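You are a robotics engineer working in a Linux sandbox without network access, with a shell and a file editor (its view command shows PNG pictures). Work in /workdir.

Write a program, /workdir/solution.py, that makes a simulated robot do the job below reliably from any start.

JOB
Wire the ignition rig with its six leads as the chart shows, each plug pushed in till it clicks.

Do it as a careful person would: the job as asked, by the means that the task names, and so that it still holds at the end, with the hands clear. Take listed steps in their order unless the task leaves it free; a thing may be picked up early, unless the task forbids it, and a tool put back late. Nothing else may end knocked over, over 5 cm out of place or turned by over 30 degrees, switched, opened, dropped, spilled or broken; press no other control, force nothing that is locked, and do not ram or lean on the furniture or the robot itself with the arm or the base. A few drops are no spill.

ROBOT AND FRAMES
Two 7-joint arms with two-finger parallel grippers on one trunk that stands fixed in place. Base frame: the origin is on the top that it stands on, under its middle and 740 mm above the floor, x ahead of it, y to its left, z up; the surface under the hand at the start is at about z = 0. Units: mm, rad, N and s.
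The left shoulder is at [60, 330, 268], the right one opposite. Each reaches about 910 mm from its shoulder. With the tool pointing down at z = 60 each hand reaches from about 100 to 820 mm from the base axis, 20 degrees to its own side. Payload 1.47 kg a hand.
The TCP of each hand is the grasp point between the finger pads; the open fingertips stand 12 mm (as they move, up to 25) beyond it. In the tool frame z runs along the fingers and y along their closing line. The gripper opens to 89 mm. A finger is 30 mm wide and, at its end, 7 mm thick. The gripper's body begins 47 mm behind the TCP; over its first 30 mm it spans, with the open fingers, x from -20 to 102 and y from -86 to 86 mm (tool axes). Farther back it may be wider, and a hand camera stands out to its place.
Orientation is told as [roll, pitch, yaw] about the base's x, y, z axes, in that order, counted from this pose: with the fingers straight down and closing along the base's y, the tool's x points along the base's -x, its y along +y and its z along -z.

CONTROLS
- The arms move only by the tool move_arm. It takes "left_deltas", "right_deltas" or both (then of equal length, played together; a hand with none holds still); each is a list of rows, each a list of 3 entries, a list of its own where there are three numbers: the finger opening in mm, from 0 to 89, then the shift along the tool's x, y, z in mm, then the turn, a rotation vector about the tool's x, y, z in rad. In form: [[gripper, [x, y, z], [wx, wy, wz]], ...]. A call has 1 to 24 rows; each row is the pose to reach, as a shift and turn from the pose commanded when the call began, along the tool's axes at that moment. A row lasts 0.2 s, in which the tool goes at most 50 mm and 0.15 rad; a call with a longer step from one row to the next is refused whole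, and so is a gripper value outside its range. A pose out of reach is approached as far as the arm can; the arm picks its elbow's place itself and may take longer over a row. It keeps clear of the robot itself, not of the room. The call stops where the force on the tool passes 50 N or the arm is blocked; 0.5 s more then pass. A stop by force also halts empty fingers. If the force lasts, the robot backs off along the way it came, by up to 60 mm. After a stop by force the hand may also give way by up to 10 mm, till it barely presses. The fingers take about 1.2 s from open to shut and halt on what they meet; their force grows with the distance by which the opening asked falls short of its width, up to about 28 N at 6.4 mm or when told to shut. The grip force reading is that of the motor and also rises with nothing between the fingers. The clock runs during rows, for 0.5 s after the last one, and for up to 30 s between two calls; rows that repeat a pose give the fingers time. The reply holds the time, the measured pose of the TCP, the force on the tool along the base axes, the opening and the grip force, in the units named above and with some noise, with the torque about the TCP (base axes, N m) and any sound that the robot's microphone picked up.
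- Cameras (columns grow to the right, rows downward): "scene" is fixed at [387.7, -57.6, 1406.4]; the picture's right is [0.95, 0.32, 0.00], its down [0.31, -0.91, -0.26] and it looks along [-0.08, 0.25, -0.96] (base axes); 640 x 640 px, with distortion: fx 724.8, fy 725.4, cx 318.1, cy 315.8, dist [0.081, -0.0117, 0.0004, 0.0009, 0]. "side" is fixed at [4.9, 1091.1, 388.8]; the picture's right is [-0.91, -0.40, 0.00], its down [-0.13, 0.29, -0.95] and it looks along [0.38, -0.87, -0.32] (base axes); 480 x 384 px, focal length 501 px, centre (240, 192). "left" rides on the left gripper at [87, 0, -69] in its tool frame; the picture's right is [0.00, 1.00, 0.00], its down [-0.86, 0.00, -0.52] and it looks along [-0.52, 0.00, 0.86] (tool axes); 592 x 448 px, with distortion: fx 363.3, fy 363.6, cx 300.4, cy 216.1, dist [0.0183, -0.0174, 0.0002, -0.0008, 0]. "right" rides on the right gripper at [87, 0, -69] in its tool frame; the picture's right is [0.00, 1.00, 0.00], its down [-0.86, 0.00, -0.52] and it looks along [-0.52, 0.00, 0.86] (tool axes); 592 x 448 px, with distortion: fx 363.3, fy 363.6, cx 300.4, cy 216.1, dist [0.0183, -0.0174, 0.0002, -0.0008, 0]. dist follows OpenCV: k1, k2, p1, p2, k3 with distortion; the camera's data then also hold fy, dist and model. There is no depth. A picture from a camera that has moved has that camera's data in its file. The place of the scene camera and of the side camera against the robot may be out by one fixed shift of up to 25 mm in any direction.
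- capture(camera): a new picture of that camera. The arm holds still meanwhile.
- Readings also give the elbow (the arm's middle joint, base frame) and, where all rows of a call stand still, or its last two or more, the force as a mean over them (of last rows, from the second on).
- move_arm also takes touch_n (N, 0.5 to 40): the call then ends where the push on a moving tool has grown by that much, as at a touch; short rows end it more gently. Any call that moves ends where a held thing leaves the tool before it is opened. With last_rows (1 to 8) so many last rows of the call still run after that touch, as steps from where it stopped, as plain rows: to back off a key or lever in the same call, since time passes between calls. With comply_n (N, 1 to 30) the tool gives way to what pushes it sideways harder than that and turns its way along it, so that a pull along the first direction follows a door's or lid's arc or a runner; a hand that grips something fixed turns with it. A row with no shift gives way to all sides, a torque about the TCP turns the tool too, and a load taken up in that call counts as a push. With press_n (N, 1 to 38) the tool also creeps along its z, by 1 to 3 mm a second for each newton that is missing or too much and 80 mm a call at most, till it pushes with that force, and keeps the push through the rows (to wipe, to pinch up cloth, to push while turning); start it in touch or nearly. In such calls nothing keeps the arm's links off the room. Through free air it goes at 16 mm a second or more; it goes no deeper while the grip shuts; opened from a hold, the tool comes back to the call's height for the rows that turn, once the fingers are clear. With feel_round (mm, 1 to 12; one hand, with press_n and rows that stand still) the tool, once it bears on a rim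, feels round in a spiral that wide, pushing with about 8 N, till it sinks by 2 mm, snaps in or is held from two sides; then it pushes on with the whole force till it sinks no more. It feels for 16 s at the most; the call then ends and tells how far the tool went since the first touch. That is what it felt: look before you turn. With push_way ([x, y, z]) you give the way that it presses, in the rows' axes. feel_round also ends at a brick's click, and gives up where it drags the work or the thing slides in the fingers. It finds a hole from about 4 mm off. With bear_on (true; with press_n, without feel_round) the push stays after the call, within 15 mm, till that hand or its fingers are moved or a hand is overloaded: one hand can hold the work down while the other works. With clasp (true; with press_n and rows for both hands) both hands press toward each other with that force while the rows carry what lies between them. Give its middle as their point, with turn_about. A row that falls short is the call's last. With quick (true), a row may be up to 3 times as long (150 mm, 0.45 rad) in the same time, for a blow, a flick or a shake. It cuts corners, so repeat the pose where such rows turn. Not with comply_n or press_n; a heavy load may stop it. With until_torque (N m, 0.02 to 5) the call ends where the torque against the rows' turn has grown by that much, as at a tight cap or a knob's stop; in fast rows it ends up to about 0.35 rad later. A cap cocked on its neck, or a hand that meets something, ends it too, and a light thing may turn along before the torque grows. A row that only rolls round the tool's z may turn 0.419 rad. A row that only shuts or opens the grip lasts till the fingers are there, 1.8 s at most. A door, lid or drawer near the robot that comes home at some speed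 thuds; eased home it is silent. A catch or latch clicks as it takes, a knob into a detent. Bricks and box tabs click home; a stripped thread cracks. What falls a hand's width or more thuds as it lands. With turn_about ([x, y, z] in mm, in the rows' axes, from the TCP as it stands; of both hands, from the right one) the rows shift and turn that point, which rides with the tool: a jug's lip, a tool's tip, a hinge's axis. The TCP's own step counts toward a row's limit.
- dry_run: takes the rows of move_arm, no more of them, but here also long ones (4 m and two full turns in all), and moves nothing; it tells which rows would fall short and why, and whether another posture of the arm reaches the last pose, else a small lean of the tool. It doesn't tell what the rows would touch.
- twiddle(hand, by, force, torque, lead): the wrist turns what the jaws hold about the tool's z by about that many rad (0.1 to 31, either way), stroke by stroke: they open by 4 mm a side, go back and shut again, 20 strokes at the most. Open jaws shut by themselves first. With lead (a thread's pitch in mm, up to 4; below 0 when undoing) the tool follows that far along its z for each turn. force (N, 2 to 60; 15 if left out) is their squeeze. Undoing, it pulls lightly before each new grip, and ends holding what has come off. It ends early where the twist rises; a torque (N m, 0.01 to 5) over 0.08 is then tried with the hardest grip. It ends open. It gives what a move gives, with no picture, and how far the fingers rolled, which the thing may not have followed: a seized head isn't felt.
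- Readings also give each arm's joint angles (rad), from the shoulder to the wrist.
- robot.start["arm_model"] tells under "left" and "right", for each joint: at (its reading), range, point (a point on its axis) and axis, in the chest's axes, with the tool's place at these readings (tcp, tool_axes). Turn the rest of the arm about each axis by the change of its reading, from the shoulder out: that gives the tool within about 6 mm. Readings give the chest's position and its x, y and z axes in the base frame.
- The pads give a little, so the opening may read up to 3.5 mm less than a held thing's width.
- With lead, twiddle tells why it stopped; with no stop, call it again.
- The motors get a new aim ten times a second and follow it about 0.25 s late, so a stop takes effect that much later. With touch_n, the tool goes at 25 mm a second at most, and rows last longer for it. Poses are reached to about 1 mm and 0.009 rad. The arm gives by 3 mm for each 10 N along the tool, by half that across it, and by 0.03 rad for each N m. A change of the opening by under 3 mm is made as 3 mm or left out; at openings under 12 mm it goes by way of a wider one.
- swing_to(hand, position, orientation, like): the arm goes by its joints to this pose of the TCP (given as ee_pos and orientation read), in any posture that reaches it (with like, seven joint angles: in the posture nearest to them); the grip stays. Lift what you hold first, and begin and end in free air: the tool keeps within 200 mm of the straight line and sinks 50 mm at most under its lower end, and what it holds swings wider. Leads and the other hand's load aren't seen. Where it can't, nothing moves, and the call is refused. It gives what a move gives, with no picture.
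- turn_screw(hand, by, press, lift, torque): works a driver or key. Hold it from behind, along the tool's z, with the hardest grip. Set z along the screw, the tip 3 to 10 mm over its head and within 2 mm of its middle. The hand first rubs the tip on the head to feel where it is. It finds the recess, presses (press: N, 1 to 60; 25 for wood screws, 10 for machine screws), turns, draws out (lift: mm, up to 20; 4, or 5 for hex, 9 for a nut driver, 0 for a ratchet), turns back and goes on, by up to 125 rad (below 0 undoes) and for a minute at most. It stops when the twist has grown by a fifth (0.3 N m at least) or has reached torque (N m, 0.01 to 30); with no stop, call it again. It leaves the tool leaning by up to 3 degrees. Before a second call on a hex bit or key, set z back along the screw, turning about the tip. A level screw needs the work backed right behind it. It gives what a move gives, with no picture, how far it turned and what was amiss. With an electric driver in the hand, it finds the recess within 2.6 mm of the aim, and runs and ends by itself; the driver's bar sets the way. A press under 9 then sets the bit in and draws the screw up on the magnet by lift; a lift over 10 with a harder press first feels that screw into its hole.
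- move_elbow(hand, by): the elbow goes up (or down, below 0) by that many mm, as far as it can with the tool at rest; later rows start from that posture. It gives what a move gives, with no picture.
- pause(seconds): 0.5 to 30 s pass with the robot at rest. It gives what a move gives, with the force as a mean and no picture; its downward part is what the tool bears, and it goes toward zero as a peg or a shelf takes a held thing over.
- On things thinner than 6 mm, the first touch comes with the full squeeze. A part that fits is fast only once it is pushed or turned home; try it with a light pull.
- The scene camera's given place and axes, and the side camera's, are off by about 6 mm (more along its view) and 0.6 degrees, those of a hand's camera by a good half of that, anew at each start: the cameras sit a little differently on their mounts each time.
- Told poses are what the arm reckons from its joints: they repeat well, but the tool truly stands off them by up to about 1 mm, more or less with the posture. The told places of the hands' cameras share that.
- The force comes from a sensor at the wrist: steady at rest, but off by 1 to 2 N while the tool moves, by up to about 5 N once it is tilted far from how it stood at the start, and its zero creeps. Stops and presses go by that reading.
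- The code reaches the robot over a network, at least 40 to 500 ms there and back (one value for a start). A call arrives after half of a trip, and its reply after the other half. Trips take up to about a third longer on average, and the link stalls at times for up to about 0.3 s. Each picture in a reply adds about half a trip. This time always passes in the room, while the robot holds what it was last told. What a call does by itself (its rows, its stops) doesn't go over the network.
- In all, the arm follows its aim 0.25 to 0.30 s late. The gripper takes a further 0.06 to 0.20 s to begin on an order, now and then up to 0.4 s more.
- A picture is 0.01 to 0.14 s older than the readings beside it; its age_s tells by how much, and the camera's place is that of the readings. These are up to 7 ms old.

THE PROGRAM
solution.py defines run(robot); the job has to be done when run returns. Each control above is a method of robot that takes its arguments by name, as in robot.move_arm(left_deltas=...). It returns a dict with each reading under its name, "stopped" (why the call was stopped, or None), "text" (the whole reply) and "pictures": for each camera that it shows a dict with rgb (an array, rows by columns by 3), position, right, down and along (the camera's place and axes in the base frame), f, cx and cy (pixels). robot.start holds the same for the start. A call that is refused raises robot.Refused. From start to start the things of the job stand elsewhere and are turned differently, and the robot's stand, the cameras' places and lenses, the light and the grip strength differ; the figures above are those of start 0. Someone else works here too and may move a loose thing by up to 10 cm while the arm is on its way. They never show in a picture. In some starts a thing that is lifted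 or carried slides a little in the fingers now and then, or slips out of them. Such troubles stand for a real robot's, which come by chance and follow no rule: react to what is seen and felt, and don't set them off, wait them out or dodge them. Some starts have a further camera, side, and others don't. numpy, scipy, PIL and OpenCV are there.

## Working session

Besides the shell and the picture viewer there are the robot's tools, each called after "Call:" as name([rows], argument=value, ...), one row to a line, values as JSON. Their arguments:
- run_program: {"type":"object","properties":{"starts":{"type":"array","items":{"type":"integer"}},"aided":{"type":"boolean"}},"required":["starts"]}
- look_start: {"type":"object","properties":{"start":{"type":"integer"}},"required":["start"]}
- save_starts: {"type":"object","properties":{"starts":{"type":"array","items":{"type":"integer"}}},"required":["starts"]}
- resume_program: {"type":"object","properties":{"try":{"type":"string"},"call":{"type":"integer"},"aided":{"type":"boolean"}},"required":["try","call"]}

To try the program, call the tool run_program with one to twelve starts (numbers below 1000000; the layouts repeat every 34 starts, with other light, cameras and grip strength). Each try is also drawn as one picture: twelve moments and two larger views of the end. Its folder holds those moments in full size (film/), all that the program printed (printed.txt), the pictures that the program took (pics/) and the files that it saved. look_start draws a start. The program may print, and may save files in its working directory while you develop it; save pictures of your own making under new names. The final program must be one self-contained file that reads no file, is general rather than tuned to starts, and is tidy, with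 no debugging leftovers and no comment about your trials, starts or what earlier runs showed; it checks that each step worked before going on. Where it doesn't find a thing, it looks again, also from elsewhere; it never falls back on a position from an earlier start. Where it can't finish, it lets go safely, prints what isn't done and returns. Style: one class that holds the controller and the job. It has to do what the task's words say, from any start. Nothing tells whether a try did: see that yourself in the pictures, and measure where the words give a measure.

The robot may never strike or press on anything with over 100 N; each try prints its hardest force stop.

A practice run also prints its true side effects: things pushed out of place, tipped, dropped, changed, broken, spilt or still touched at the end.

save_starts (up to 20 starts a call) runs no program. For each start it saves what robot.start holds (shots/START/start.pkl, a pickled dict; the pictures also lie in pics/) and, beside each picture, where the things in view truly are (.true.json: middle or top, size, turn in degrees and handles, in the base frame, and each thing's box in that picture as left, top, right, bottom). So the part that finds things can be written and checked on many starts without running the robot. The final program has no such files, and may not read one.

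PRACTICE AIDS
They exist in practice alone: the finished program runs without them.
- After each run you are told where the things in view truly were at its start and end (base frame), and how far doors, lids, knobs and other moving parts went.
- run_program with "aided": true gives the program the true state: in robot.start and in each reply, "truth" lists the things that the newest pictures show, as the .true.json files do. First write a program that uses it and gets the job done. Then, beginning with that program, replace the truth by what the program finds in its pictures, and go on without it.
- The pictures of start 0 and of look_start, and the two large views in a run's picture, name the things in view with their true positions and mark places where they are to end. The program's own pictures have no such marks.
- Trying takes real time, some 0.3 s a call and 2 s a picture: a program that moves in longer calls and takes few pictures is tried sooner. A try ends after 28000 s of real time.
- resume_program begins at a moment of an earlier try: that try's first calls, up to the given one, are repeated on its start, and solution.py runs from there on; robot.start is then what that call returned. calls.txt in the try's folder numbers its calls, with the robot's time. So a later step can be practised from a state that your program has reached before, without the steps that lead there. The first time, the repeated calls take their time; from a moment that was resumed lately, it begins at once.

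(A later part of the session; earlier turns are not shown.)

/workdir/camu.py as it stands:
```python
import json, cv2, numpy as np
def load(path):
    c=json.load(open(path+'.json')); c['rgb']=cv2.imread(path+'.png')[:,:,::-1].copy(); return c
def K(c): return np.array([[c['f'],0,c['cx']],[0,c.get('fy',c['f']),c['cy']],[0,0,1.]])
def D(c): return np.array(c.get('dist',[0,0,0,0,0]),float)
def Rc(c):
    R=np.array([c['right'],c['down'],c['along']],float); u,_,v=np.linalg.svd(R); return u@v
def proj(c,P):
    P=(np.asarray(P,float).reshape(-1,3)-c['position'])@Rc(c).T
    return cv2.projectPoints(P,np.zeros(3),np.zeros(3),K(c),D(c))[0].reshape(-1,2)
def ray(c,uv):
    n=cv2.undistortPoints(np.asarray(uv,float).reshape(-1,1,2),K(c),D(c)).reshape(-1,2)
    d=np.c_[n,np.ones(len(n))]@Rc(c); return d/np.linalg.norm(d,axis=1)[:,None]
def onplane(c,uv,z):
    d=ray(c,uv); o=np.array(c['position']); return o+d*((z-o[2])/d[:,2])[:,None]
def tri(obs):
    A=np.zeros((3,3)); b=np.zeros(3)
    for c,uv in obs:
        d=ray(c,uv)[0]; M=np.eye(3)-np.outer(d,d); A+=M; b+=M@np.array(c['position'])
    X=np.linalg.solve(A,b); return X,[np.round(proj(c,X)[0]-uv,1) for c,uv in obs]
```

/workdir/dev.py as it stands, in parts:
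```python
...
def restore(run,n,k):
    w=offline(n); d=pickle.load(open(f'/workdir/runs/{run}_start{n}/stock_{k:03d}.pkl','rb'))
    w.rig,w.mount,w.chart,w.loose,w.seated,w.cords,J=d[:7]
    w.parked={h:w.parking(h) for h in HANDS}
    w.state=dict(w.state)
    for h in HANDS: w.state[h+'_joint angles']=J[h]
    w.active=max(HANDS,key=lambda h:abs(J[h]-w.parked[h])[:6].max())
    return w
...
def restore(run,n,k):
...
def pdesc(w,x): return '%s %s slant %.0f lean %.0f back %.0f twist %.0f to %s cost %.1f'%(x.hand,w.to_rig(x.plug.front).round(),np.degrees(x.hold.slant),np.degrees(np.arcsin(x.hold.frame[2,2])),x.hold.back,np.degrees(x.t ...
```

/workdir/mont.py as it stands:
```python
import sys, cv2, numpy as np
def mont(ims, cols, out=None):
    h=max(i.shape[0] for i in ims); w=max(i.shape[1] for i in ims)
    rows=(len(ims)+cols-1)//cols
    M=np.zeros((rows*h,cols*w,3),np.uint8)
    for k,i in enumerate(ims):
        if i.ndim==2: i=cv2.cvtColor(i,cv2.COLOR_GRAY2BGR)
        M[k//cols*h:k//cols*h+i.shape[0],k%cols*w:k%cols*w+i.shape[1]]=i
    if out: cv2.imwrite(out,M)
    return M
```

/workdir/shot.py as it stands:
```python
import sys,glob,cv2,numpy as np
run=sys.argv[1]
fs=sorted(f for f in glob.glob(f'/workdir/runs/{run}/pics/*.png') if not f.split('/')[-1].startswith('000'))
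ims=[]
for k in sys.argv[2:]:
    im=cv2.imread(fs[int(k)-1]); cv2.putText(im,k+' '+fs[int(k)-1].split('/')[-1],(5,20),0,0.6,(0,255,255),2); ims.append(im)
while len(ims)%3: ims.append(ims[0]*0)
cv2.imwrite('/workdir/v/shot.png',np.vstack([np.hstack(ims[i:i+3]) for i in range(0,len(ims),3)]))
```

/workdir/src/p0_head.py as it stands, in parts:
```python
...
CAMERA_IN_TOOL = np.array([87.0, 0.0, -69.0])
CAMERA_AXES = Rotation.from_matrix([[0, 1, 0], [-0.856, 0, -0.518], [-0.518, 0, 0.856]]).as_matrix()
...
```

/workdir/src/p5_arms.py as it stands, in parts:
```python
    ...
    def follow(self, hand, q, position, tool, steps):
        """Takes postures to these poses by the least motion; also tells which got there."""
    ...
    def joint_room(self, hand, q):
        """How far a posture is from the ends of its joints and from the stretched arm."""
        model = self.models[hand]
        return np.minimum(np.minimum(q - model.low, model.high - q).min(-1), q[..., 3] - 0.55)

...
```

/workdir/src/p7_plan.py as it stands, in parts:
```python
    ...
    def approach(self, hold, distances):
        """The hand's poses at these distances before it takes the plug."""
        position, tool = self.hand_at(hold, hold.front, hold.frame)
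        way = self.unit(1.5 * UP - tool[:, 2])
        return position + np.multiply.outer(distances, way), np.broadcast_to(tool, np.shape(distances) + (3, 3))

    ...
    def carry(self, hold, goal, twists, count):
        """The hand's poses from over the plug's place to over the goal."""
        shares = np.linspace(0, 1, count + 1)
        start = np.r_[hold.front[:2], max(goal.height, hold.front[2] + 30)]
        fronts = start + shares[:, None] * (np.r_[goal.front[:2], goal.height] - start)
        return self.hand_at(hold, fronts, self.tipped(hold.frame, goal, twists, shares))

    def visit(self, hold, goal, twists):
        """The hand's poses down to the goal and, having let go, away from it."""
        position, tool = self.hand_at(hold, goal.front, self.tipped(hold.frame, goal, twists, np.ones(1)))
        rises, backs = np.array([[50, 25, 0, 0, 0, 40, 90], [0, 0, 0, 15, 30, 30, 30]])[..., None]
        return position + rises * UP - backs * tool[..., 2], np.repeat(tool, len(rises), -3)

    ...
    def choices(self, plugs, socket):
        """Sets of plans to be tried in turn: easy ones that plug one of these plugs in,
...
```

```bash
cd /workdir; grep -v "   plug \|   cord \|refined\|   swing\|   seated" runs/009_start16/printed.txt | cut -c1-200 | awk '$1>60 && $1<270 || $1>830 && $1<1010'; grep "in hand" runs/009_start16/printed.txt | cut -c1-150
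```

```text
  60.6    press 4.5 [ 0.4 -1.3  8.6]
  61.5    press 4.1 [-1.1 -1.5  9.4]
  62.3    press 3.0 [-0.1 -2.2 12.6]
  63.1    press 2.3 [-0.6 -2.8 15.6]
  64.0    heard snap
  64.0    press -1.2 [ 0.1 -1.2  8.1]
  64.8 RESULT B True 12.8
  71.3 look right [ 34. 139.  19.] cost 0.6
  78.9 plan right orange [ 72. 235.   6.] to 1 slant 45 lean 0 twist -110 back 24 height 110 cost 1.9 (hold 1.4)
  91.8    seen 45 [0.02 0.06 0.54] [1.46 0.68] support 0.92 2 pic 20
  93.9    seen 14 [0.01 0.02 0.06] [ 0.53 -0.03] support 0.93 3 pic 21
  96.7    stop: ['stopped in row 6 (right hand): the force on the tool changed by as much as was asked; the '] [-0.2 -0.1  0.4]
  96.7    at plug [-0.28 -0.94  4.1 ] [-0.2 -0.1  0.4]
  99.0 look right [ 72. 235.   3.] cost 0.2
 105.7 plan right orange [ 72. 235.   6.] to [ 40. 320.   9.] slant -70 lean -0 twist 29 back 22 height 50 cost 3.5 (hold 0.7)
 122.8    seen 45 [ 0.35  0.19 -0.17] [3.22 0.06] support 0.83 2 pic 26
 124.9    seen 14 [0.16 0.03 0.53] [-0.33  0.11] support 0.80 3 pic 27
 127.8    at plug [0.16 0.16 0.28] [-0.6  0.3  0.6]
 129.2    width 13.2 27.9
 136.3 RESULT None True 13.2
 143.8 look right [ 27. 177.  18.] cost 0.4
 152.3 plan right orange [ 41. 319.   7.] to 1 slant 45 lean -0 twist -140 back 24 height 110 cost 1.6 (hold 0.8)
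 167.5    seen 45 [-0.74 -0.    0.42] [0.   0.06] support 0.93 2 pic 32
 169.6    seen 14 [-0.13  0.    0.02] [-0.   -0.03] support 0.93 3 pic 33
 172.4    at plug [-0.01  0.47  0.27] [0.  0.1 0. ]
 173.6    width 12.8 27.9
 183.7    in hand [-0.77  0.17 -0.91] [-0.75 -0.73] support 0.78 13.2 pic 34 ('truth', array([-0.36, -0.23, -0.23]), 1, 0)
 184.9    in hand [-0.51  0.2  -0.98] [-1.43 -0.78] support 0.81 13.2 pic 35 ('truth', array([-0.57,  0.1 , -0.55]), 1, 0)
 187.2    in hand [-0.84 -0.61 -0.98] [-1.55 -0.52] support 0.76 13.2 pic 36 ('truth', array([-0.56, -0.19, -0.14]), 1, 0)
 187.2    socket [ 0.16 -0.24  0.02] 19 marks, off [0.3 0.3 0.1 0.2 0.1 0.1 0.2 0.2 0.2 0.1 0.3 0.3 0.4 0.2 2.1 0.1 0.1 0.2 0.2]
 192.2    stop: ['stopped in row 17 (right hand): the force on the tool changed by as much as was asked; the'] [-1.1  0.5  0.1]
 192.2    probe (0, 0) depth 9.4 [-0.5  -0.26 -0.1 ]
 193.1    press 3.5 [-0.6 -0.4  3.3]
 193.9    press 3.2 [-1.4 -0.7  9. ]
 194.7    press 2.7 [-0.7 -1.  10.8]
 195.5    press 2.2 [-1.3 -1.2 13.2]
 196.4    press 1.5 [-1.4  0.2 15.6]
 197.2    press -0.2 [-1.8 -0.1 15.8]
 203.3    shoulder width 7.9 [ 0.2 -0.2 -0.3]
 206.7    shoulder at 1.5 7.9 [-0.4 -0.1  4.7]
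 207.6    press 6.3 [-0.2 -0.7  8.5]
 208.4    press 6.2 [-0.6  0.  11.4]
 209.2    press 6.1 [-0.9 -1.2 14.2]
 210.0    press 5.7 [-1.4 -1.1 19.1]
 210.9    press 5.6 [-2.4 -1.2 22.9]
 211.7    press 5.4 [-3.1 -1.2 26. ]
 212.5    press 5.2 [-3.2 -1.9 31.6]
 213.4    press 5.1 [-4.1 -2.3 35.3]
 214.2    press 5.1 [-5.  -2.6 38.6]
 214.2    shoulder end 0.1 8.4 [-5.  -2.6 38.6]
 215.3 RESULT 1 False 7.9
 220.4 look right [-18.  42.  35.] cost 0.6
 228.2 plan right orange [-57.  42.  43.] to 1 slant 35 lean -1 twist 0 back 22 height 110 cost 0.7 (hold 0.7)
 241.0    seen 45 [-0.18 -0.6  -0.31] [-3.91  0.44] support 0.85 2 pic 42
 243.1    seen 14 [0.26 0.08 0.09] [2.14 0.02] support 0.85 3 pic 43
 245.9    at plug [ 0.28  0.14 -0.41] [-0.1  0.1  0.1]
 247.4    width 14.1 28.7
 251.6    in hand [ 0.02  0.72 -0.45] [0.87 0.76] support 0.70 13.6 pic 44 ('truth', array([0.  , 0.4 , 0.23]), 1, 0)
 252.8    in hand [-0.    0.85 -0.57] [0.8  0.77] support 0.67 13.6 pic 45 ('truth', array([0.84, 0.48, 0.47]), 1, 0)
 255.1    in hand [-0.15  0.82 -0.6 ] [1.14 0.83] support 0.66 13.6 pic 46 ('truth', array([0.34, 0.5 , 0.33]), 1, 0)
 255.1    socket [ 0.27 -0.2   0.17] 19 marks, off [0.2 0.1 0.3 0.2 0.2 0.2 0.2 0.4 0.1 0.3 0.  0.3 0.3 0.2 0.2 0.2 0.1 0.2 0.1]
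 259.4    stop: ['stopped in row 13 (right hand): the force on the tool changed by as much as was asked; the'] [ 0.   0.3 -3. ]
 259.4    probe (0, 0) depth 6.3 [ 2.4   0.18 -0.62]
 260.2    press 7.0 [-1.6  0.4  1. ]
 261.1    press 5.7 [-1.8  0.   3. ]
 261.9    press 5.2 [-2.3 -0.2  4.8]
 262.7    press 4.6 [-2.9 -0.6  7.2]
 263.6    press 3.7 [-3.6 -1.   9.5]
 264.4    press 3.2 [-2.5 -0.2 11.8]
 265.2    press 2.9 [-2.1 -0.5 14.1]
 266.1    press 2.0 [-2.7 -0.6 16.8]
 266.9    heard snap
 266.9    press -1.5 [-0.4 -0.1 10.3]
 267.7 RESULT 1 True 13.2
 837.2 plan right orange [  32. -244.    8.] to 3 slant 35 lean 20 twist 90 back 22 height 123 cost 1.7 (hold 0.3)
 850.6    seen 45 [-0.77  1.09  0.14] [-6.5   0.06] support 0.91 2 pic 135
 852.8    seen 14 [ 1.12 -0.8  -0.08] [6.06 0.44] support 0.92 3 pic 136
 856.4    at plug [-0.4  -0.25  0.21] [-1.2  0.2  0.8]
 857.8    width 14.1 28.0
 865.8    in hand [ 0.1   5.28 -0.6 ] [10.64 -0.1 ] support 0.64 14.1 pic 137 ('truth', array([ 0.54,  0.4 , -0.43]), 1, 0)
 865.8    SLID
 867.7    in hand [ 0.28 -0.04 -0.1 ] [-0.16 -0.06] support 0.75 14.1 pic 138 ('truth', array([ 0.33, -2.99,  0.28]), 10, 0)
 869.9    in hand [0.19 2.37 0.28] [0.92 0.04] support 0.54 14.1 pic 139 ('truth', array([-0.17, -3.04,  0.44]), 10, 0)
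 869.9    socket [ 0.09 -0.34  0.02] 8 marks, off [0.2 0.1 0.3 0.2 0.3 0.5 0.4 0.5]
 873.4    stop: ['stopped in row 9 (right hand): the force on the tool changed by as much as was asked; the '] [-1.3 -0.1  1. ]
 873.4    probe (0, 0) depth 1.1 [-0.9  -0.4   0.32]
 877.5    stop: ['stopped in row 9 (right hand): the force on the tool changed by as much as was asked; the '] [-1.4  0.2  0.7]
 877.5    probe (2.2, 0) depth 1.0 [-0.7  -0.05  0.22]
 881.5    stop: ['stopped in row 9 (right hand): the force on the tool changed by as much as was asked; the '] [-1.1  0.5  0.7]
 881.5    probe (-2.2, 0) depth 1.0 [-0.7  -0.23 -0.19]
 885.5    stop: ['stopped in row 9 (right hand): the force on the tool changed by as much as was asked; the '] [-1.1  0.3  1.3]
 885.5    probe (0, 2) depth 1.1 [-1.3   0.28 -0.02]
 889.6    stop: ['stopped in row 9 (right hand): the force on the tool changed by as much as was asked; the '] [-1.3 -0.1  1.5]
 889.6    probe (0, -2) depth 1.3 [-1.4   0.13 -0.15]
 890.4    press 1.8 [-0.6  0.2  5.9]
 891.2    press 1.5 [-0.4  0.2  7.7]
 892.1    press 1.6 [ 0.4  0.7 10.2]
 892.9    press 1.1 [ 0.5  0.9 14.3]
 897.1    stop: ['stopped in row 10 (right hand): the force on the tool changed by as much as was asked; the'] [-1.5  0.3  1. ]
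 897.1    probe (4.4, 0) depth 1.9 [-1.3  -0.38 -0.32]
 897.9    press 1.0 [-0.8  0.   3.3]
 898.8    press 0.8 [-0.1 -0.5  8.2]
 899.6    press 0.7 [-0.3  0.4 10.8]
 900.4    press 0.2 [ 1.3  1.6 14.4]
 901.2    press 9.9 [ 2.   1.9 15.2]
 902.1    press 8.7 [ 2.7  3.2 16.1]
 902.9    press 7.8 [ 3.7  3.5 16.2]
 903.9    press 6.4 [ 5.1  4.  16.6]
 904.7    press 2.1 [ 3.1  2.5 10.8]
 905.6    press 1.2 [ 3.5  2.6 12.6]
 906.4    press 0.6 [ 2.8  2.4 13.6]
 907.2    press -0.3 [ 2.6  2.3 14.6]
 912.8    shoulder width 8.4 [-0.3  0.1  0.2]
 916.2    shoulder at -0.5 8.4 [0.1 0.1 0.5]
 917.1    press 3.1 [-0.4  0.2  0.8]
 917.9    press 2.2 [-0.5  0.   0.2]
 918.7    press 0.1 [-0.6 -0.3  0.6]
 919.5    press -1.0 [-0.3 -0.2  0.3]
 919.5    shoulder end -6.0 8.4 [-0.3 -0.2  0.3]
 920.5 RESULT 3 False 8.4
 925.7 look right [-10. -83.  33.] cost 0.7
 936.6 look right [  60. -310.    0.] cost 1.4
 945.3 look right [-130. -260.    0.] cost 0.5
 952.2 look right [  -0. -160.    0.] cost 0.3
 959.6 look right [ 170. -260.    0.] cost 2.4
 969.4 look right [-190. -130.    0.] cost 0.6
 975.5 look right [ -60. -460.    0.] cost 2.4
 987.4 look right [ 150. -460.    0.] cost 2.5
 996.2 look right [0. 0. 0.] cost 0.4
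1004.5 NO PLAN ('orange', 'D', '3') 1
1004.5 plan right blue [-165. -284.    7.] to switch slant 45 lean 0 twist -160 back 24 height 110 cost 1.9 (hold 0.8)
  48.6    in hand [ 2.12  0.37 -0.85] [ 3.32 -0.18] support 0.47 13.2 pic 13 ('truth', array([ 0.24, -0.31,  0.  ]), 0, 0)
  49.8    in hand [ 1.81 -0.72 -0.99] [ 1.54 -0.74] support 0.55 13.2 pic 14 ('truth', array([-0.11, -0.03,  0.12]), 0, 0)
  52.1    in hand [ 1.85 -0.44 -0.28] [ 1.79 -0.13] support 0.71 13.2 pic 15 ('truth', array([-0.11,  0.14,  0.19]), 0, 0)
 183.7    in hand [-0.77  0.17 -0.91] [-0.75 -0.73] support 0.78 13.2 pic 34 ('truth', array([-0.36, -0.23, -0.23]), 1, 0)
 184.9    in hand [-0.51  0.2  -0.98] [-1.43 -0.78] support 0.81 13.2 pic 35 ('truth', array([-0.57,  0.1 , -0.55]), 1, 0)
 187.2    in hand [-0.84 -0.61 -0.98] [-1.55 -0.52] support 0.76 13.2 pic 36 ('truth', array([-0.56, -0.19, -0.14]), 1, 0)
 251.6    in hand [ 0.02  0.72 -0.45] [0.87 0.76] support 0.70 13.6 pic 44 ('truth', array([0.  , 0.4 , 0.23]), 1, 0)
 252.8    in hand [-0.    0.85 -0.57] [0.8  0.77] support 0.67 13.6 pic 45 ('truth', array([0.84, 0.48, 0.47]), 1, 0)
 255.1    in hand [-0.15  0.82 -0.6 ] [1.14 0.83] support 0.66 13.6 pic 46 ('truth', array([0.34, 0.5 , 0.33]), 1, 0)
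 323.3    in hand [ 2.39  0.62 -0.12] [ 2.57 -0.05] support 0.60 13.2 pic 53 ('truth', array([ 1.21,  0.19, -0.59]), 1, 0)
 324.5    in hand [2.41 0.51 0.43] [ 2.15 -0.4 ] support 0.73 13.2 pic 54 ('truth', array([ 1.07,  0.49, -0.24]), 1, 0)
 326.8    in hand [2.38 0.83 0.47] [ 2.53 -0.4 ] support 0.81 13.2 pic 55 ('truth', array([0.61, 0.38, 0.09]), 1, 0)
 421.7    in hand [-0.55  0.31 -0.91] [-1.72 -0.81] support 0.73 13.2 pic 68 ('truth', array([-0.44,  0.54, -0.24]), 1, 0)
 424.3    in hand [-0.42 -0.28 -1.39] [-3.07 -1.02] support 0.70 13.2 pic 69 ('truth', array([-0.34, -0.37, -0.23]), 1, 0)
 426.5    in hand [-0.61 -0.2  -1.06] [-1.21 -1.01] support 0.61 12.8 pic 70 ('truth', array([-0.63, -0.43, -0.84]), 1, 0)
 529.2    in hand [-0.57  0.52 -0.46] [-1.49  0.31] support 0.71 13.2 pic 83 ('truth', array([-0.09,  0.35, -0.1 ]), 1, 0)
 530.6    in hand [-0.3   0.09 -0.62] [-2.93  0.22] support 0.74 13.2 pic 84 ('truth', array([ 0.25, -0.4 , -0.54]), 1, 0)
 532.8    in hand [-1.51  0.77 -0.67] [-5.47  0.31] support 0.64 13.2 pic 85 ('truth', array([-0.05,  0.34, -0.21]), 1, 0)
 625.0    in hand [-0.71  1.4   0.92] [3.41 0.22] support 0.63 13.2 pic 98 ('truth', array([-0.44,  0.35,  0.44]), 0, 0)
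 627.5    in hand [-0.69  1.21  0.66] [2.44 0.23] support 0.71 13.2 pic 99 ('truth', array([-0.26,  0.63,  0.61]), 0, 0)
 629.8    in hand [-0.64 -0.01  0.66] [-1.28 -0.31] support 0.17 13.2 pic 100 ('truth', array([-0.66,  0.38, -0.71]), 1, 0)
 690.0    in hand [-0.33  1.6   0.33] [-0.45  0.01] support 0.64 13.2 pic 110 ('truth', array([-0.44,  0.93,  0.02]), 1, 0)
 691.4    in hand [-0.47  2.35  0.51] [0.82 0.  ] support 0.61 13.2 pic 111 ('truth', array([-0.44,  1.13, -0.08]), 1, 0)
 693.6    in hand [-0.4   2.43  0.43] [ 1.17 -0.28] support 0.59 13.2 pic 112 ('truth', array([-0.54,  1.23,  0.12]), 1, 0)
 749.4    in hand [-0.06 -0.81 -0.4 ] [-3.51 -0.4 ] support 0.70 13.2 pic 119 ('truth', array([-0.16,  1.  , -0.36]), 2, 0)
 750.6    in hand [-0.31 -0.94 -0.33] [-3.73 -0.37] support 0.73 13.2 pic 120 ('truth', array([ 0.45,  0.51, -0.68]), 2, 0)
 752.9    in hand [ 0.15  0.39 -0.51] [-4.68 -0.42] support 0.45 13.2 pic 121 ('truth', array([ 0.25,  0.61, -0.67]), 2, 0)
 808.4    in hand [ 0.88 -1.49  0.61] [2.01 0.47] support 0.55 13.2 pic 128 ('truth', array([-1.3 , -0.9 , -0.05]), 1, 0)
 809.6    in hand [ 0.59 -1.52  0.53] [2.12 0.55] support 0.59 13.2 pic 129 ('truth', array([-1.3 , -0.45,  0.19]), 1, 0)
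 811.8    in hand [ 0.79 -1.19  0.33] [2.26 0.63] support 0.68 13.2 pic 130 ('truth', array([-0.8 , -0.12,  0.31]), 1, 0)
 865.8    in hand [ 0.1   5.28 -0.6 ] [10.64 -0.1 ] support 0.64 14.1 pic 137 ('truth', array([ 0.54,  0.4 , -0.43]), 1, 0)
 867.7    in hand [ 0.28 -0.04 -0.1 ] [-0.16 -0.06] support 0.75 14.1 pic 138 ('truth', array([ 0.33, -2.99,  0.28]), 10, 0)
 869.9    in hand [0.19 2.37 0.28] [0.92 0.04] support 0.54 14.1 pic 139 ('truth', array([-0.17, -3.04,  0.44]), 10, 0)
1037.4    in hand [-1.07 -1.15 -1.39] [-2.98 -2.09] support 0.63 13.2 pic 171 ('truth', array([ 71.69,  24.57, -61.42]), 1, 0)
1038.8    in hand [-1.13 -1.3  -1.64] [-1.4  -1.93] support 0.53 13.2 pic 172 ('truth', array([ 56.19,  24.96, -61.62]), 1, 0)
1041.0    in hand [-1.15 -0.94 -1.54] [-1.54 -2.09] support 0.47 13.2 pic 173 ('truth', array([ 19.21,  25.45, -61.84]), 1, 0)
1092.7    in hand [ 3.67 -0.22 -0.22] [ 6.79 -0.97] support 0.60 12.8 pic 180 ('truth', array([ 72.36, -15.44,  23.78]), 1, 0)
1094.1    in hand [ 3.67 -2.2   0.89] [1.24 1.22] support 0.57 12.8 pic 181 ('truth', array([ 55.97, -15.3 ,  23.5 ]), 1, 0)
1096.4    in hand [ 2.16 -0.75  0.21] [ 3.39 -0.61] support 0.68 12.8 pic 182 ('truth', array([ 19.17, -15.03,  23.51]), 1, 0)
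```

```bash
cd /workdir; python shot.py 009_start16 36 37 38 39 42 43; cp v/shot.png v/shot1.png; python shot.py 009_start31 33 34 35 36 37 38
```

```text
(no output)
```

View /workdir/v/shot1.png

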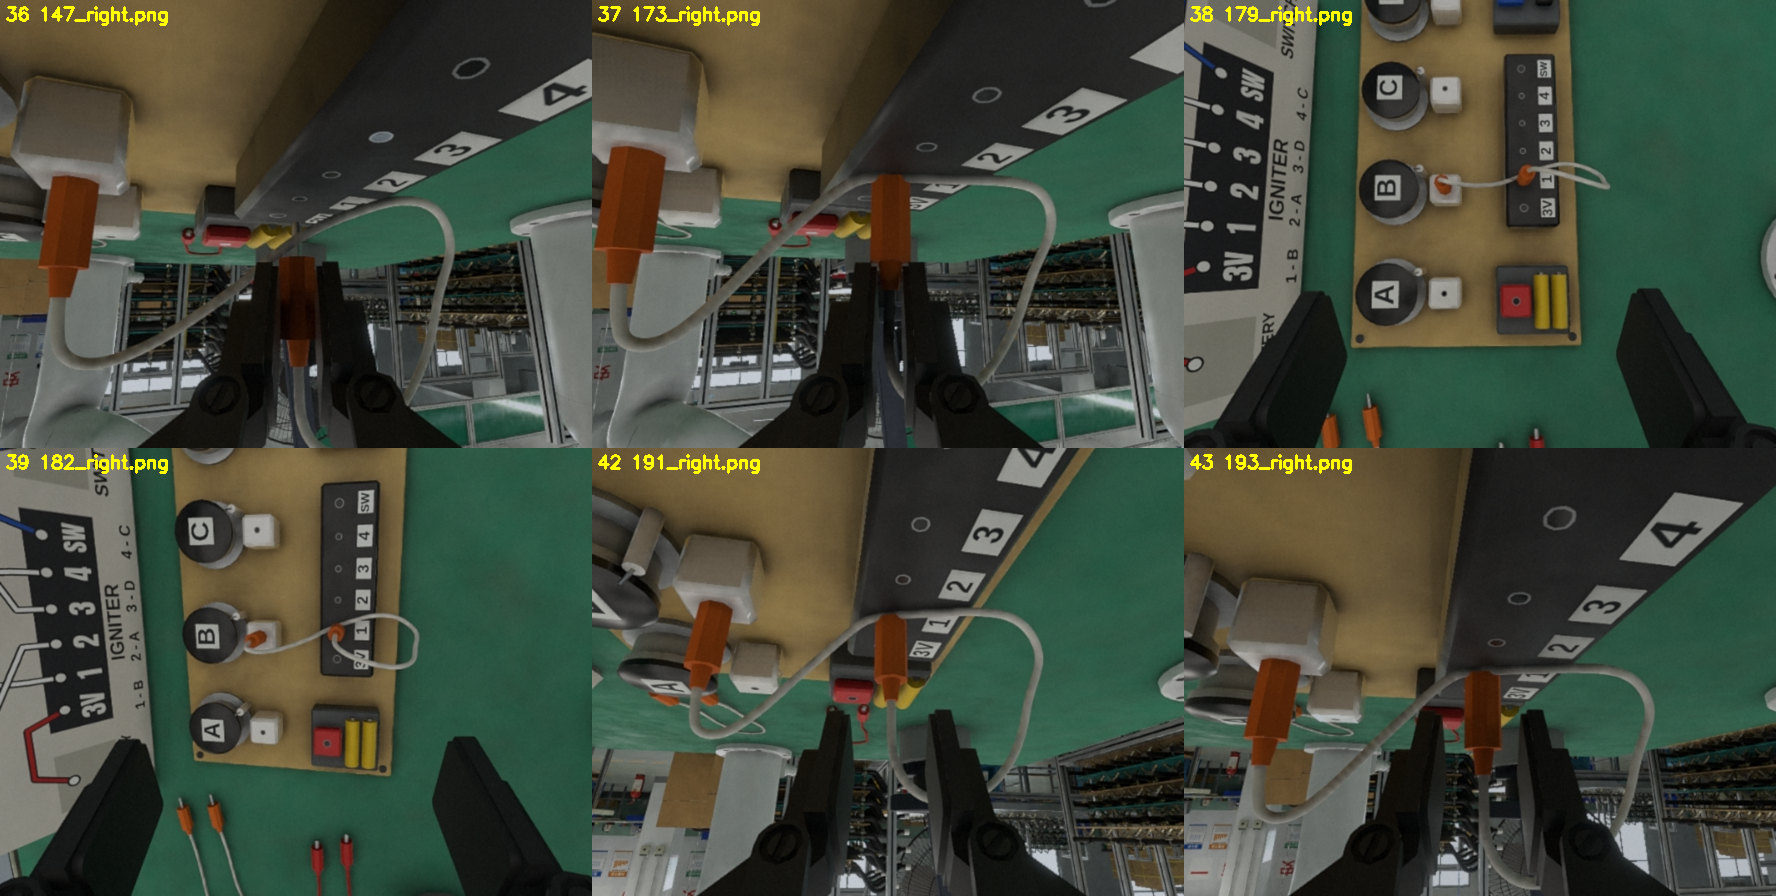

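View /workdir/v/shot.png

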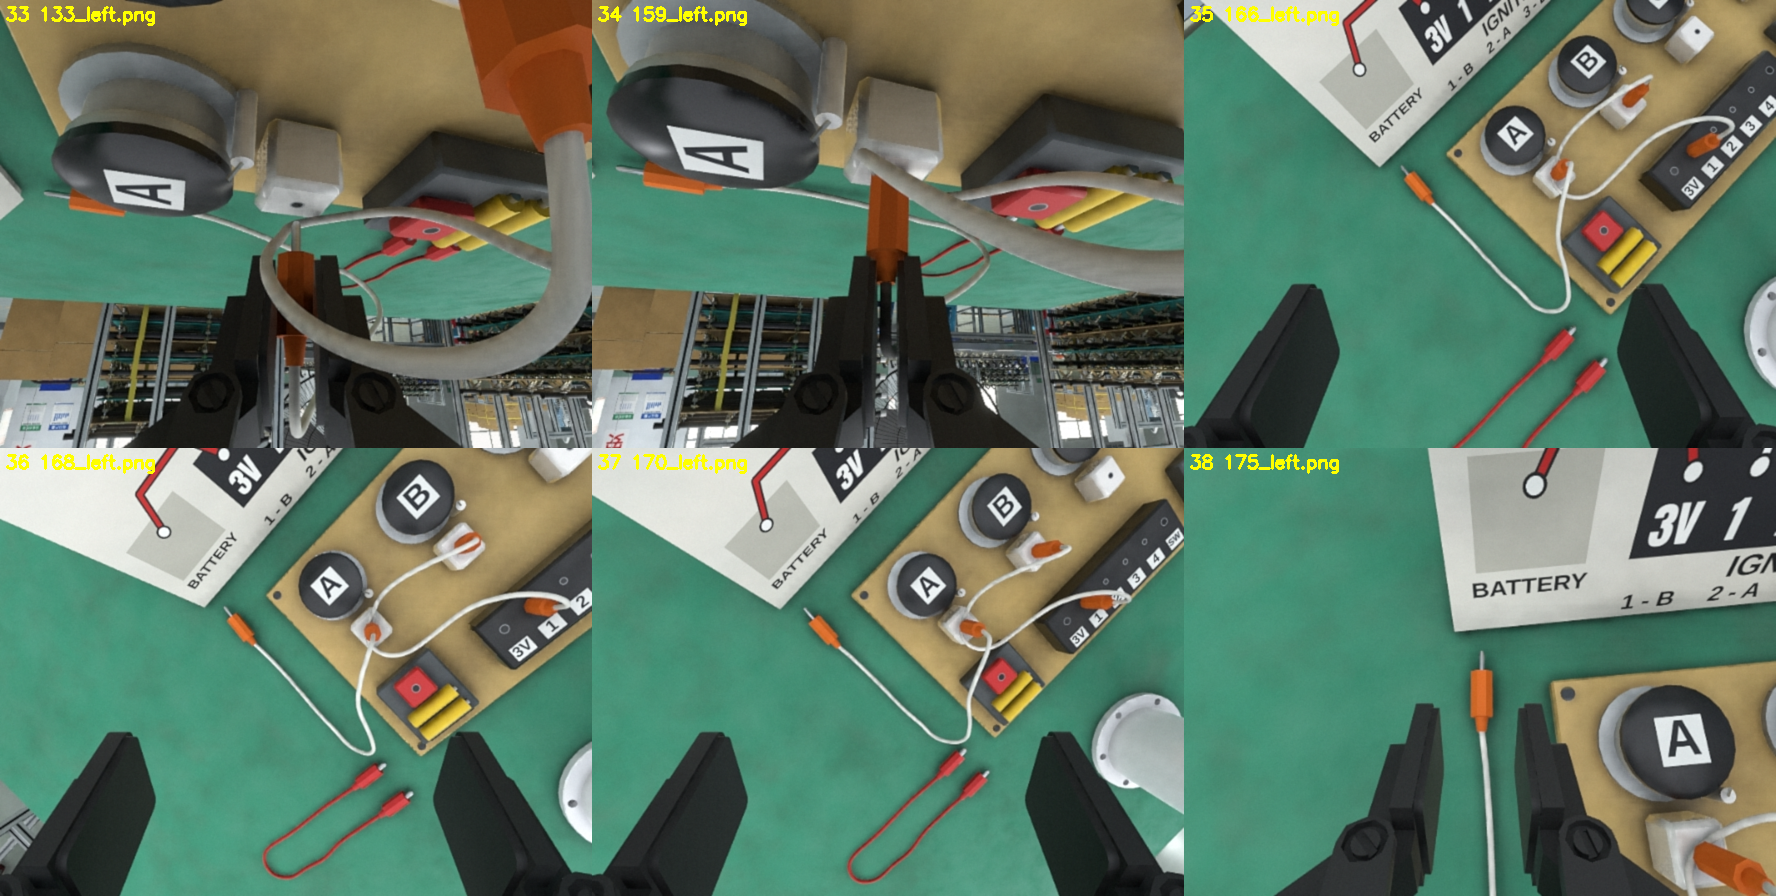

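```bash
cd /workdir; for r in 009_start16 009_start31 008_start0 008_start5 008_start16 008_start31; do echo $r; stat -c '%y %n' runs/$r/stock_*.pkl | cut -c12-19,36- | sed -n '1p;2p;5p;$p'; stat -c '%y %n' runs/$r/pics/* | sort | cut -c12-19,36- | sed -n '1p;$p';  tail -1 runs/$r/calls.txt; done; awk '{print $4}' runs/009_start31/calls.txt | sort | uniq -c; nproc; ps aux --sort=-%cpu | head -5
```

```text
009_start16
17:16:54 runs/009_start16/stock_009.pkl
17:18:19 runs/009_start16/stock_018.pkl
17:22:02 runs/009_start16/stock_040.pkl
17:56:49 runs/009_start16/stock_185.pkl
00:00:00 runs/009_start16/pics/000_left.json
00:00:00 runs/009_start16/pics/810_right.png
755 1155.2 s swing_to
009_start31
17:16:53 runs/009_start31/stock_009.pkl
17:18:23 runs/009_start31/stock_018.pkl
17:24:31 runs/009_start31/stock_046.pkl
18:09:16 runs/009_start31/stock_177.pkl
00:00:00 runs/009_start31/pics/000_left.json
00:00:00 runs/009_start31/pics/882_left.png
823 1379.6 s swing_to
008_start0
16:10:48 runs/008_start0/stock_009.pkl
16:12:36 runs/008_start0/stock_020.pkl
16:19:21 runs/008_start0/stock_053.pkl
16:36:41 runs/008_start0/stock_142.pkl
00:00:00 runs/008_start0/pics/000_left.json
00:00:00 runs/008_start0/pics/649_left.png
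612 949.6 s move_arm
008_start5
16:10:51 runs/008_start5/stock_009.pkl
16:12:40 runs/008_start5/stock_020.pkl
16:17:29 runs/008_start5/stock_053.pkl
16:29:42 runs/008_start5/stock_146.pkl
00:00:00 runs/008_start5/pics/000_left.json
00:00:00 runs/008_start5/pics/511_left.png
463 718.1 s swing_to
008_start16
16:10:49 runs/008_start16/stock_009.pkl
16:12:31 runs/008_start16/stock_020.pkl
16:16:46 runs/008_start16/stock_045.pkl
16:27:39 runs/008_start16/stock_111.pkl
00:00:00 runs/008_start16/pics/000_left.json
00:00:00 runs/008_start16/pics/474_right.png
427 634.9 s swing_to
008_start31
16:10:50 runs/008_start31/stock_009.pkl
16:12:47 runs/008_start31/stock_020.pkl
16:18:37 runs/008_start31/stock_053.pkl
16:47:21 runs/008_start31/stock_189.pkl
00:00:00 runs/008_start31/pics/000_left.json
00:00:00 runs/008_start31/pics/899_left.png
839 1342.8 s swing_to
    183 capture
     19 dry_run
    572 move_arm
     49 swing_to
2
USER       PID %CPU %MEM    VSZ   RSS TTY      STAT START   TIME COMMAND
root      2626  0.3  0.0      0     0 ?        I    16:06   0:24 [kdamond.0]
root         1  0.2  0.3  65892 13404 ?        S<Ll 14:55   0:34 /process_api --firecracker-init --addr 0.0.0.0:2024 --max-ws-buffer-size 32768 --block-local-connections --log-vsock-port 5002 --control-vsock-port 5001 --listen-vsock-port 2024 --tcp-readiness-only --auth-required
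root      2713  0.0  0.0      0     0 ?        I    16:09   0:01 [kworker/1:1-events]
```

```bash
cd /workdir; python - <<'EOF'
import glob,os,re
for r in ('009_start31','009_start16','008_start31'):
    calls=[l.split() for l in open(f'runs/{r}/calls.txt') if l[0].isdigit()]
    caps=[float(c[1]) for c in calls if c[3]=='capture']
    fs=sorted(glob.glob(f'runs/{r}/stock_*.pkl')); t0=os.path.getmtime(fs[0])
    print(r,' '.join('%d:%d'%(caps[int(f[-7:-4])-1],os.path.getmtime(f)-t0) for f in fs))
EOF
```

```text
009_start31 25:0 87:90 151:191 233:353 293:457 360:564 412:657 470:799 481:816 541:934 628:1112 674:1214 741:1385 821:1565 871:1669 938:1880 1028:2110 1141:2493 1246:2832 1302:2974 1359:3142
009_start16 23:0 79:84 105:120 152:179 228:307 281:401 350:509 395:570 451:689 502:775 558:887 600:957 654:1099 663:1121 722:1268 781:1429 837:1554 936:1902 945:1921 952:1937 959:1954 969:1973 975:1992 987:2018 996:2039 1004:2063 1065:2225 1119:2394
008_start31 25:0 90:116 151:226 229:356 294:466 349:549 410:640 522:826 551:861 580:894 691:1095 802:1284 870:1409 884:1427 946:1520 1050:1690 1150:1858 1252:2040 1336:2190
```

```bash
cd /workdir; free -m; sed -n '/938.1 plan/,/974.0/p' runs/009_start31/printed.txt | cut -c1-200; awk '$2>950 && $2<980' runs/009_start31/calls.txt; cat > t_short.py <<'EOF'
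from dev import *
w=restore('009',31,131)
plugs=[p for p in w.loose if p.colour=='blue']
plans=sorted(next(w.choices(plugs,'switch')),key=lambda p:p.cost)
for p in plans[:4]: print(pdesc(w,p),p.q)
p=plans[0]; h=p.hand; q=p.q
m=w.models[h]; print(m.low,m.high)
path=[w.approach(p.hold,d) for d in (60,30,0,40)]+list(zip(*w.carry(p.hold,p.goal,p.twist,12)))+list(zip(*w.visit(p.hold,p.goal,p.twist)))
for pos,tool in path:
    q,ok=w.follow(h,q,pos,tool,4); print(pos,tool[:,2],q,ok,w.joint_room(h,q))
for k in (613,615,617):
    d=json.load(open(f'runs/009_start31/pics/{k}_right.json')); A=np.array([d['right'],d['down'],d['along']]); tool=A.T@CAMERA_AXES; pos=np.array(d['position'])-tool@CAMERA_IN_TOOL
    print(k,pos,tool[:,2],tool[:,1], d.keys())
print(path[-5][1][:,1])
EOF
python t_short.py
```

```text
               total        used        free      shared  buff/cache   available
Mem:            3984         308        3755          13          89        3676
Swap:              0           0           0
 938.1 plan right blue [-133. -261.    7.] to switch slant 35 lean -0 twist -100 back 22 height 110 cost 2.0 (hold 0.5)
 949.9    swing right [ 0.91 -0.15 -0.55  2.44 -0.5  -0.15  0.07] off [ 0.01 -0.   -0.    0.    0.03 -0.   -0.03] 
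 952.0    swing right [ 1.1   0.37 -0.97  2.99 -1.52 -1.26 -0.05] off [-0.07 -0.05  0.05  0.01 -0.01  0.05 -0.  ] 
 955.4    seen 45 [ 0.33 -0.    0.43] [0.   0.07] support 0.85 2 pic 132
 957.8    seen 14 [0.04 0.   0.01] [0.   0.03] support 0.86 3 pic 133
 961.1    at plug [ 0.7  -0.23 -0.14] [0.2 0.  0.1]
 962.6    width 13.1 27.6
 969.8    in hand [-0.61  0.04 -0.9 ] [-1.68 -0.64] support 0.66 13.1 pic 134 ('truth', array([103.17,  64.49,   1.23]), 0, 23)
 971.4    in hand [-0.56  0.29 -0.74] [-1.64 -0.83] support 0.64 13.1 pic 135 ('truth', array([87.8 , 64.59,  1.4 ]), 0, 23)
 974.0    in hand [-0.82  0.6  -0.75] [-1.61 -0.82] support 0.61 13.1 pic 136 ('truth', array([50.51, 64.53,  1.53]), 0, 23)
548 952.0 s swing_to
549 952.2 s dry_run
550 952.4 s capture
551 955.4 s move_arm
552 955.6 s capture
553 957.8 s move_arm
554 958.0 s capture
555 959.1 s move_arm
556 961.1 s move_arm
557 962.6 s move_arm
558 968.4 s move_arm
559 969.8 s move_arm
560 970.0 s capture
561 971.4 s move_arm
562 971.7 s capture
563 974.0 s move_arm
564 974.2 s capture
565 975.3 s move_arm
566 978.5 s move_arm
567 979.4 s move_armTraceback (most recent call last):
  File "/workdir/t_short.py", line 2, in <module>
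    w=restore('009',31,131)
  File "/workdir/dev.py", line 27, in restore
    w=_restore(run,n,k); d=pickle.load(open(f'/workdir/runs/{run}_start{n}/stock_{k:03d}.pkl','rb'))
  File "/workdir/dev.py", line 17, in restore
    w=offline(n); d=pickle.load(open(f'/workdir/runs/{run}_start{n}/stock_{k:03d}.pkl','rb'))
                                ~~~~^^^^^^^^^^^^^^^^^^^^^^^^^^^^^^^^^^^^^^^^^^^^^^^^^^^^^^^^
FileNotFoundError: [Errno 2] No such file or directory: '/workdir/runs/009_start31/stock_131.pkl'
```

```bash
cd /workdir; ls runs/009_start31/stock_1[23]*; ls shots | tr '\n' ' '; sed -i "s/31,131/31,130/" t_short.py; python t_short.py
```

```text
runs/009_start31/stock_121.pkl
runs/009_start31/stock_130.pkl
0 1 10 11 12 13 14 15 16 17 18 19 2 20 21 22 23 24 25 26 27 28 29 3 30 31 32 33 4 5 6 7 8 9 right [-133. -261.    7.] slant 35 lean -0 back 22 twist -100 to switch cost 2.0 [ 1.1   0.37 -0.97  2.99 -1.52 -1.26 -0.05]
right [-133. -261.    7.] slant 35 lean -0 back 22 twist 180 to switch cost 2.5 [ 1.1   0.37 -0.97  2.99 -1.52 -1.26 -0.05]
right [-133. -261.    7.] slant 35 lean -0 back 22 twist 190 to switch cost 2.6 [ 1.1   0.37 -0.97  2.99 -1.52 -1.26 -0.05]
right [-133. -261.    7.] slant 55 lean -0 back 28 twist -160 to switch cost 2.9 [ 0.33 -0.8   0.62  3.03  1.36  0.87 -1.81]
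[-3.05 -2.02 -3.05 -0.05 -3.05 -1.66 -3.05] [3.05 2.06 3.05 3.16 3.05 3.11 3.05]
[204.04 -65.26  83.44] [-0.1   0.81 -0.57] [ 1.03  0.6  -0.73  2.96 -1.29 -1.41 -0.18] True 0.19578778147167686
[202.7  -54.32  55.54] [-0.1   0.81 -0.57] [ 1.    0.74 -0.59  2.92 -1.15 -1.48 -0.24] True 0.18221204169837835
[201.36 -43.37  27.64] [-0.1   0.81 -0.57] [ 0.98  0.86 -0.47  2.86 -1.04 -1.52 -0.28] True 0.13964253375596014
[203.15 -57.96  64.84] [-0.1   0.81 -0.57] [ 1.    0.69 -0.63  2.94 -1.19 -1.45 -0.23] True 0.20540540048415368
[201.36 -43.37 131.14] [-0.1   0.81 -0.57] [ 1.18  0.24 -0.9   2.97 -1.42 -1.14  0.06] True 0.1888557526815422
[203.65 -31.96 135.34] [ 0.02  0.74 -0.68] [ 1.34 -0.19 -0.96  3.03 -1.37 -0.61  0.24] True 0.12497331831887815
[206.92 -19.41 139.1 ] [ 0.11  0.63 -0.77] [ 1.44 -0.47 -0.87  3.02 -1.29 -0.17  0.46] True 0.13814480505058935
[211.45  -6.04 142.37] [ 0.17  0.51 -0.84] [ 1.66 -0.59 -0.86  2.94 -1.17  0.2   0.64] True 0.2186497192122987
[217.41   7.79 145.08] [ 0.19  0.38 -0.91] [ 1.8  -0.55 -0.81  2.83 -0.94  0.41  0.7 ] True 0.3303709157596697
[224.88  21.66 147.19] [ 0.17  0.25 -0.95] [ 1.92 -0.45 -0.82  2.69 -0.72  0.57  0.72] True 0.46953134092196747
[233.8   35.15 148.66] [ 0.12  0.13 -0.98] [ 2.05 -0.32 -0.9   2.54 -0.49  0.7   0.69] True 0.6210129288718824
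[244.01  47.89 149.48] [ 0.03  0.03 -1.  ] [ 2.17 -0.16 -1.03  2.38 -0.22  0.82  0.61] True 0.7777493324424163
[255.27  59.55 149.62] [-0.08 -0.04 -1.  ] [ 2.23  0.1  -1.17  2.22  0.17  0.97  0.44] True 0.8202449438916761
[267.23  69.89 149.08] [-0.2  -0.08 -0.98] [ 2.09  0.36 -1.15  2.04  0.47  1.19  0.32] True 0.9643783150764338
[279.51  78.76 147.87] [-0.33 -0.08 -0.94] [ 1.89  0.49 -1.06  1.89  0.62  1.38  0.34] True 1.1661237656901233
[291.7   86.13 146.01] [-0.46 -0.04 -0.89] [ 1.72  0.58 -1.    1.78  0.74  1.53  0.38] True 1.2254774590616562
[303.38  92.09 143.54] [-0.57  0.03 -0.82] [ 1.57  0.65 -0.95  1.69  0.86  1.65  0.44] True 1.1445168380084123
[303.38  92.09 124.07] [-0.57  0.03 -0.82] [ 1.56  0.68 -0.93  1.71  0.88  1.62  0.42] True 1.1602163575824034
[303.38  92.09  99.07] [-0.57  0.03 -0.82] [ 1.55  0.72 -0.91  1.72  0.91  1.59  0.39] True 1.1749654427177039
[303.38  92.09  74.07] [-0.57  0.03 -0.82] [ 1.54  0.77 -0.88  1.73  0.94  1.55  0.36] True 1.1837504572928828
[311.97  91.64  86.35] [-0.57  0.03 -0.82] [ 1.52  0.76 -0.89  1.7   0.93  1.58  0.37] True 1.152742132019255
[320.56  91.19  98.64] [-0.57  0.03 -0.82] [ 1.5   0.76 -0.9   1.67  0.91  1.61  0.38] True 1.1191834186670164
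[320.56  91.19 138.64] [-0.57  0.03 -0.82] [ 1.51  0.7  -0.93  1.64  0.87  1.67  0.42] True 1.091693982418708
[320.56  91.19 188.64] [-0.57  0.03 -0.82] [ 1.52  0.63 -0.96  1.58  0.83  1.76  0.48] True 1.0344689731160361
613 [267.25  69.19 149.13] [-0.2  -0.08 -0.98] [ 0.37 -0.93 -0.  ] dict_keys(['position', 'right', 'down', 'along', 'f', 'cx', 'cy', 'fy', 'dist', 'model', 'age_s'])
615 [272.67  71.45 134.71] [-0.2  -0.08 -0.98] [ 0.37 -0.93 -0.  ] dict_keys(['position', 'right', 'down', 'along', 'f', 'cx', 'cy', 'fy', 'dist', 'model', 'age_s'])
617 [286.04  76.98 100.56] [-0.2  -0.08 -0.98] [ 0.37 -0.93 -0.  ] dict_keys(['position', 'right', 'down', 'along', 'f', 'cx', 'cy', 'fy', 'dist', 'model', 'age_s'])
[-0.05 -1.    0.  ]
```

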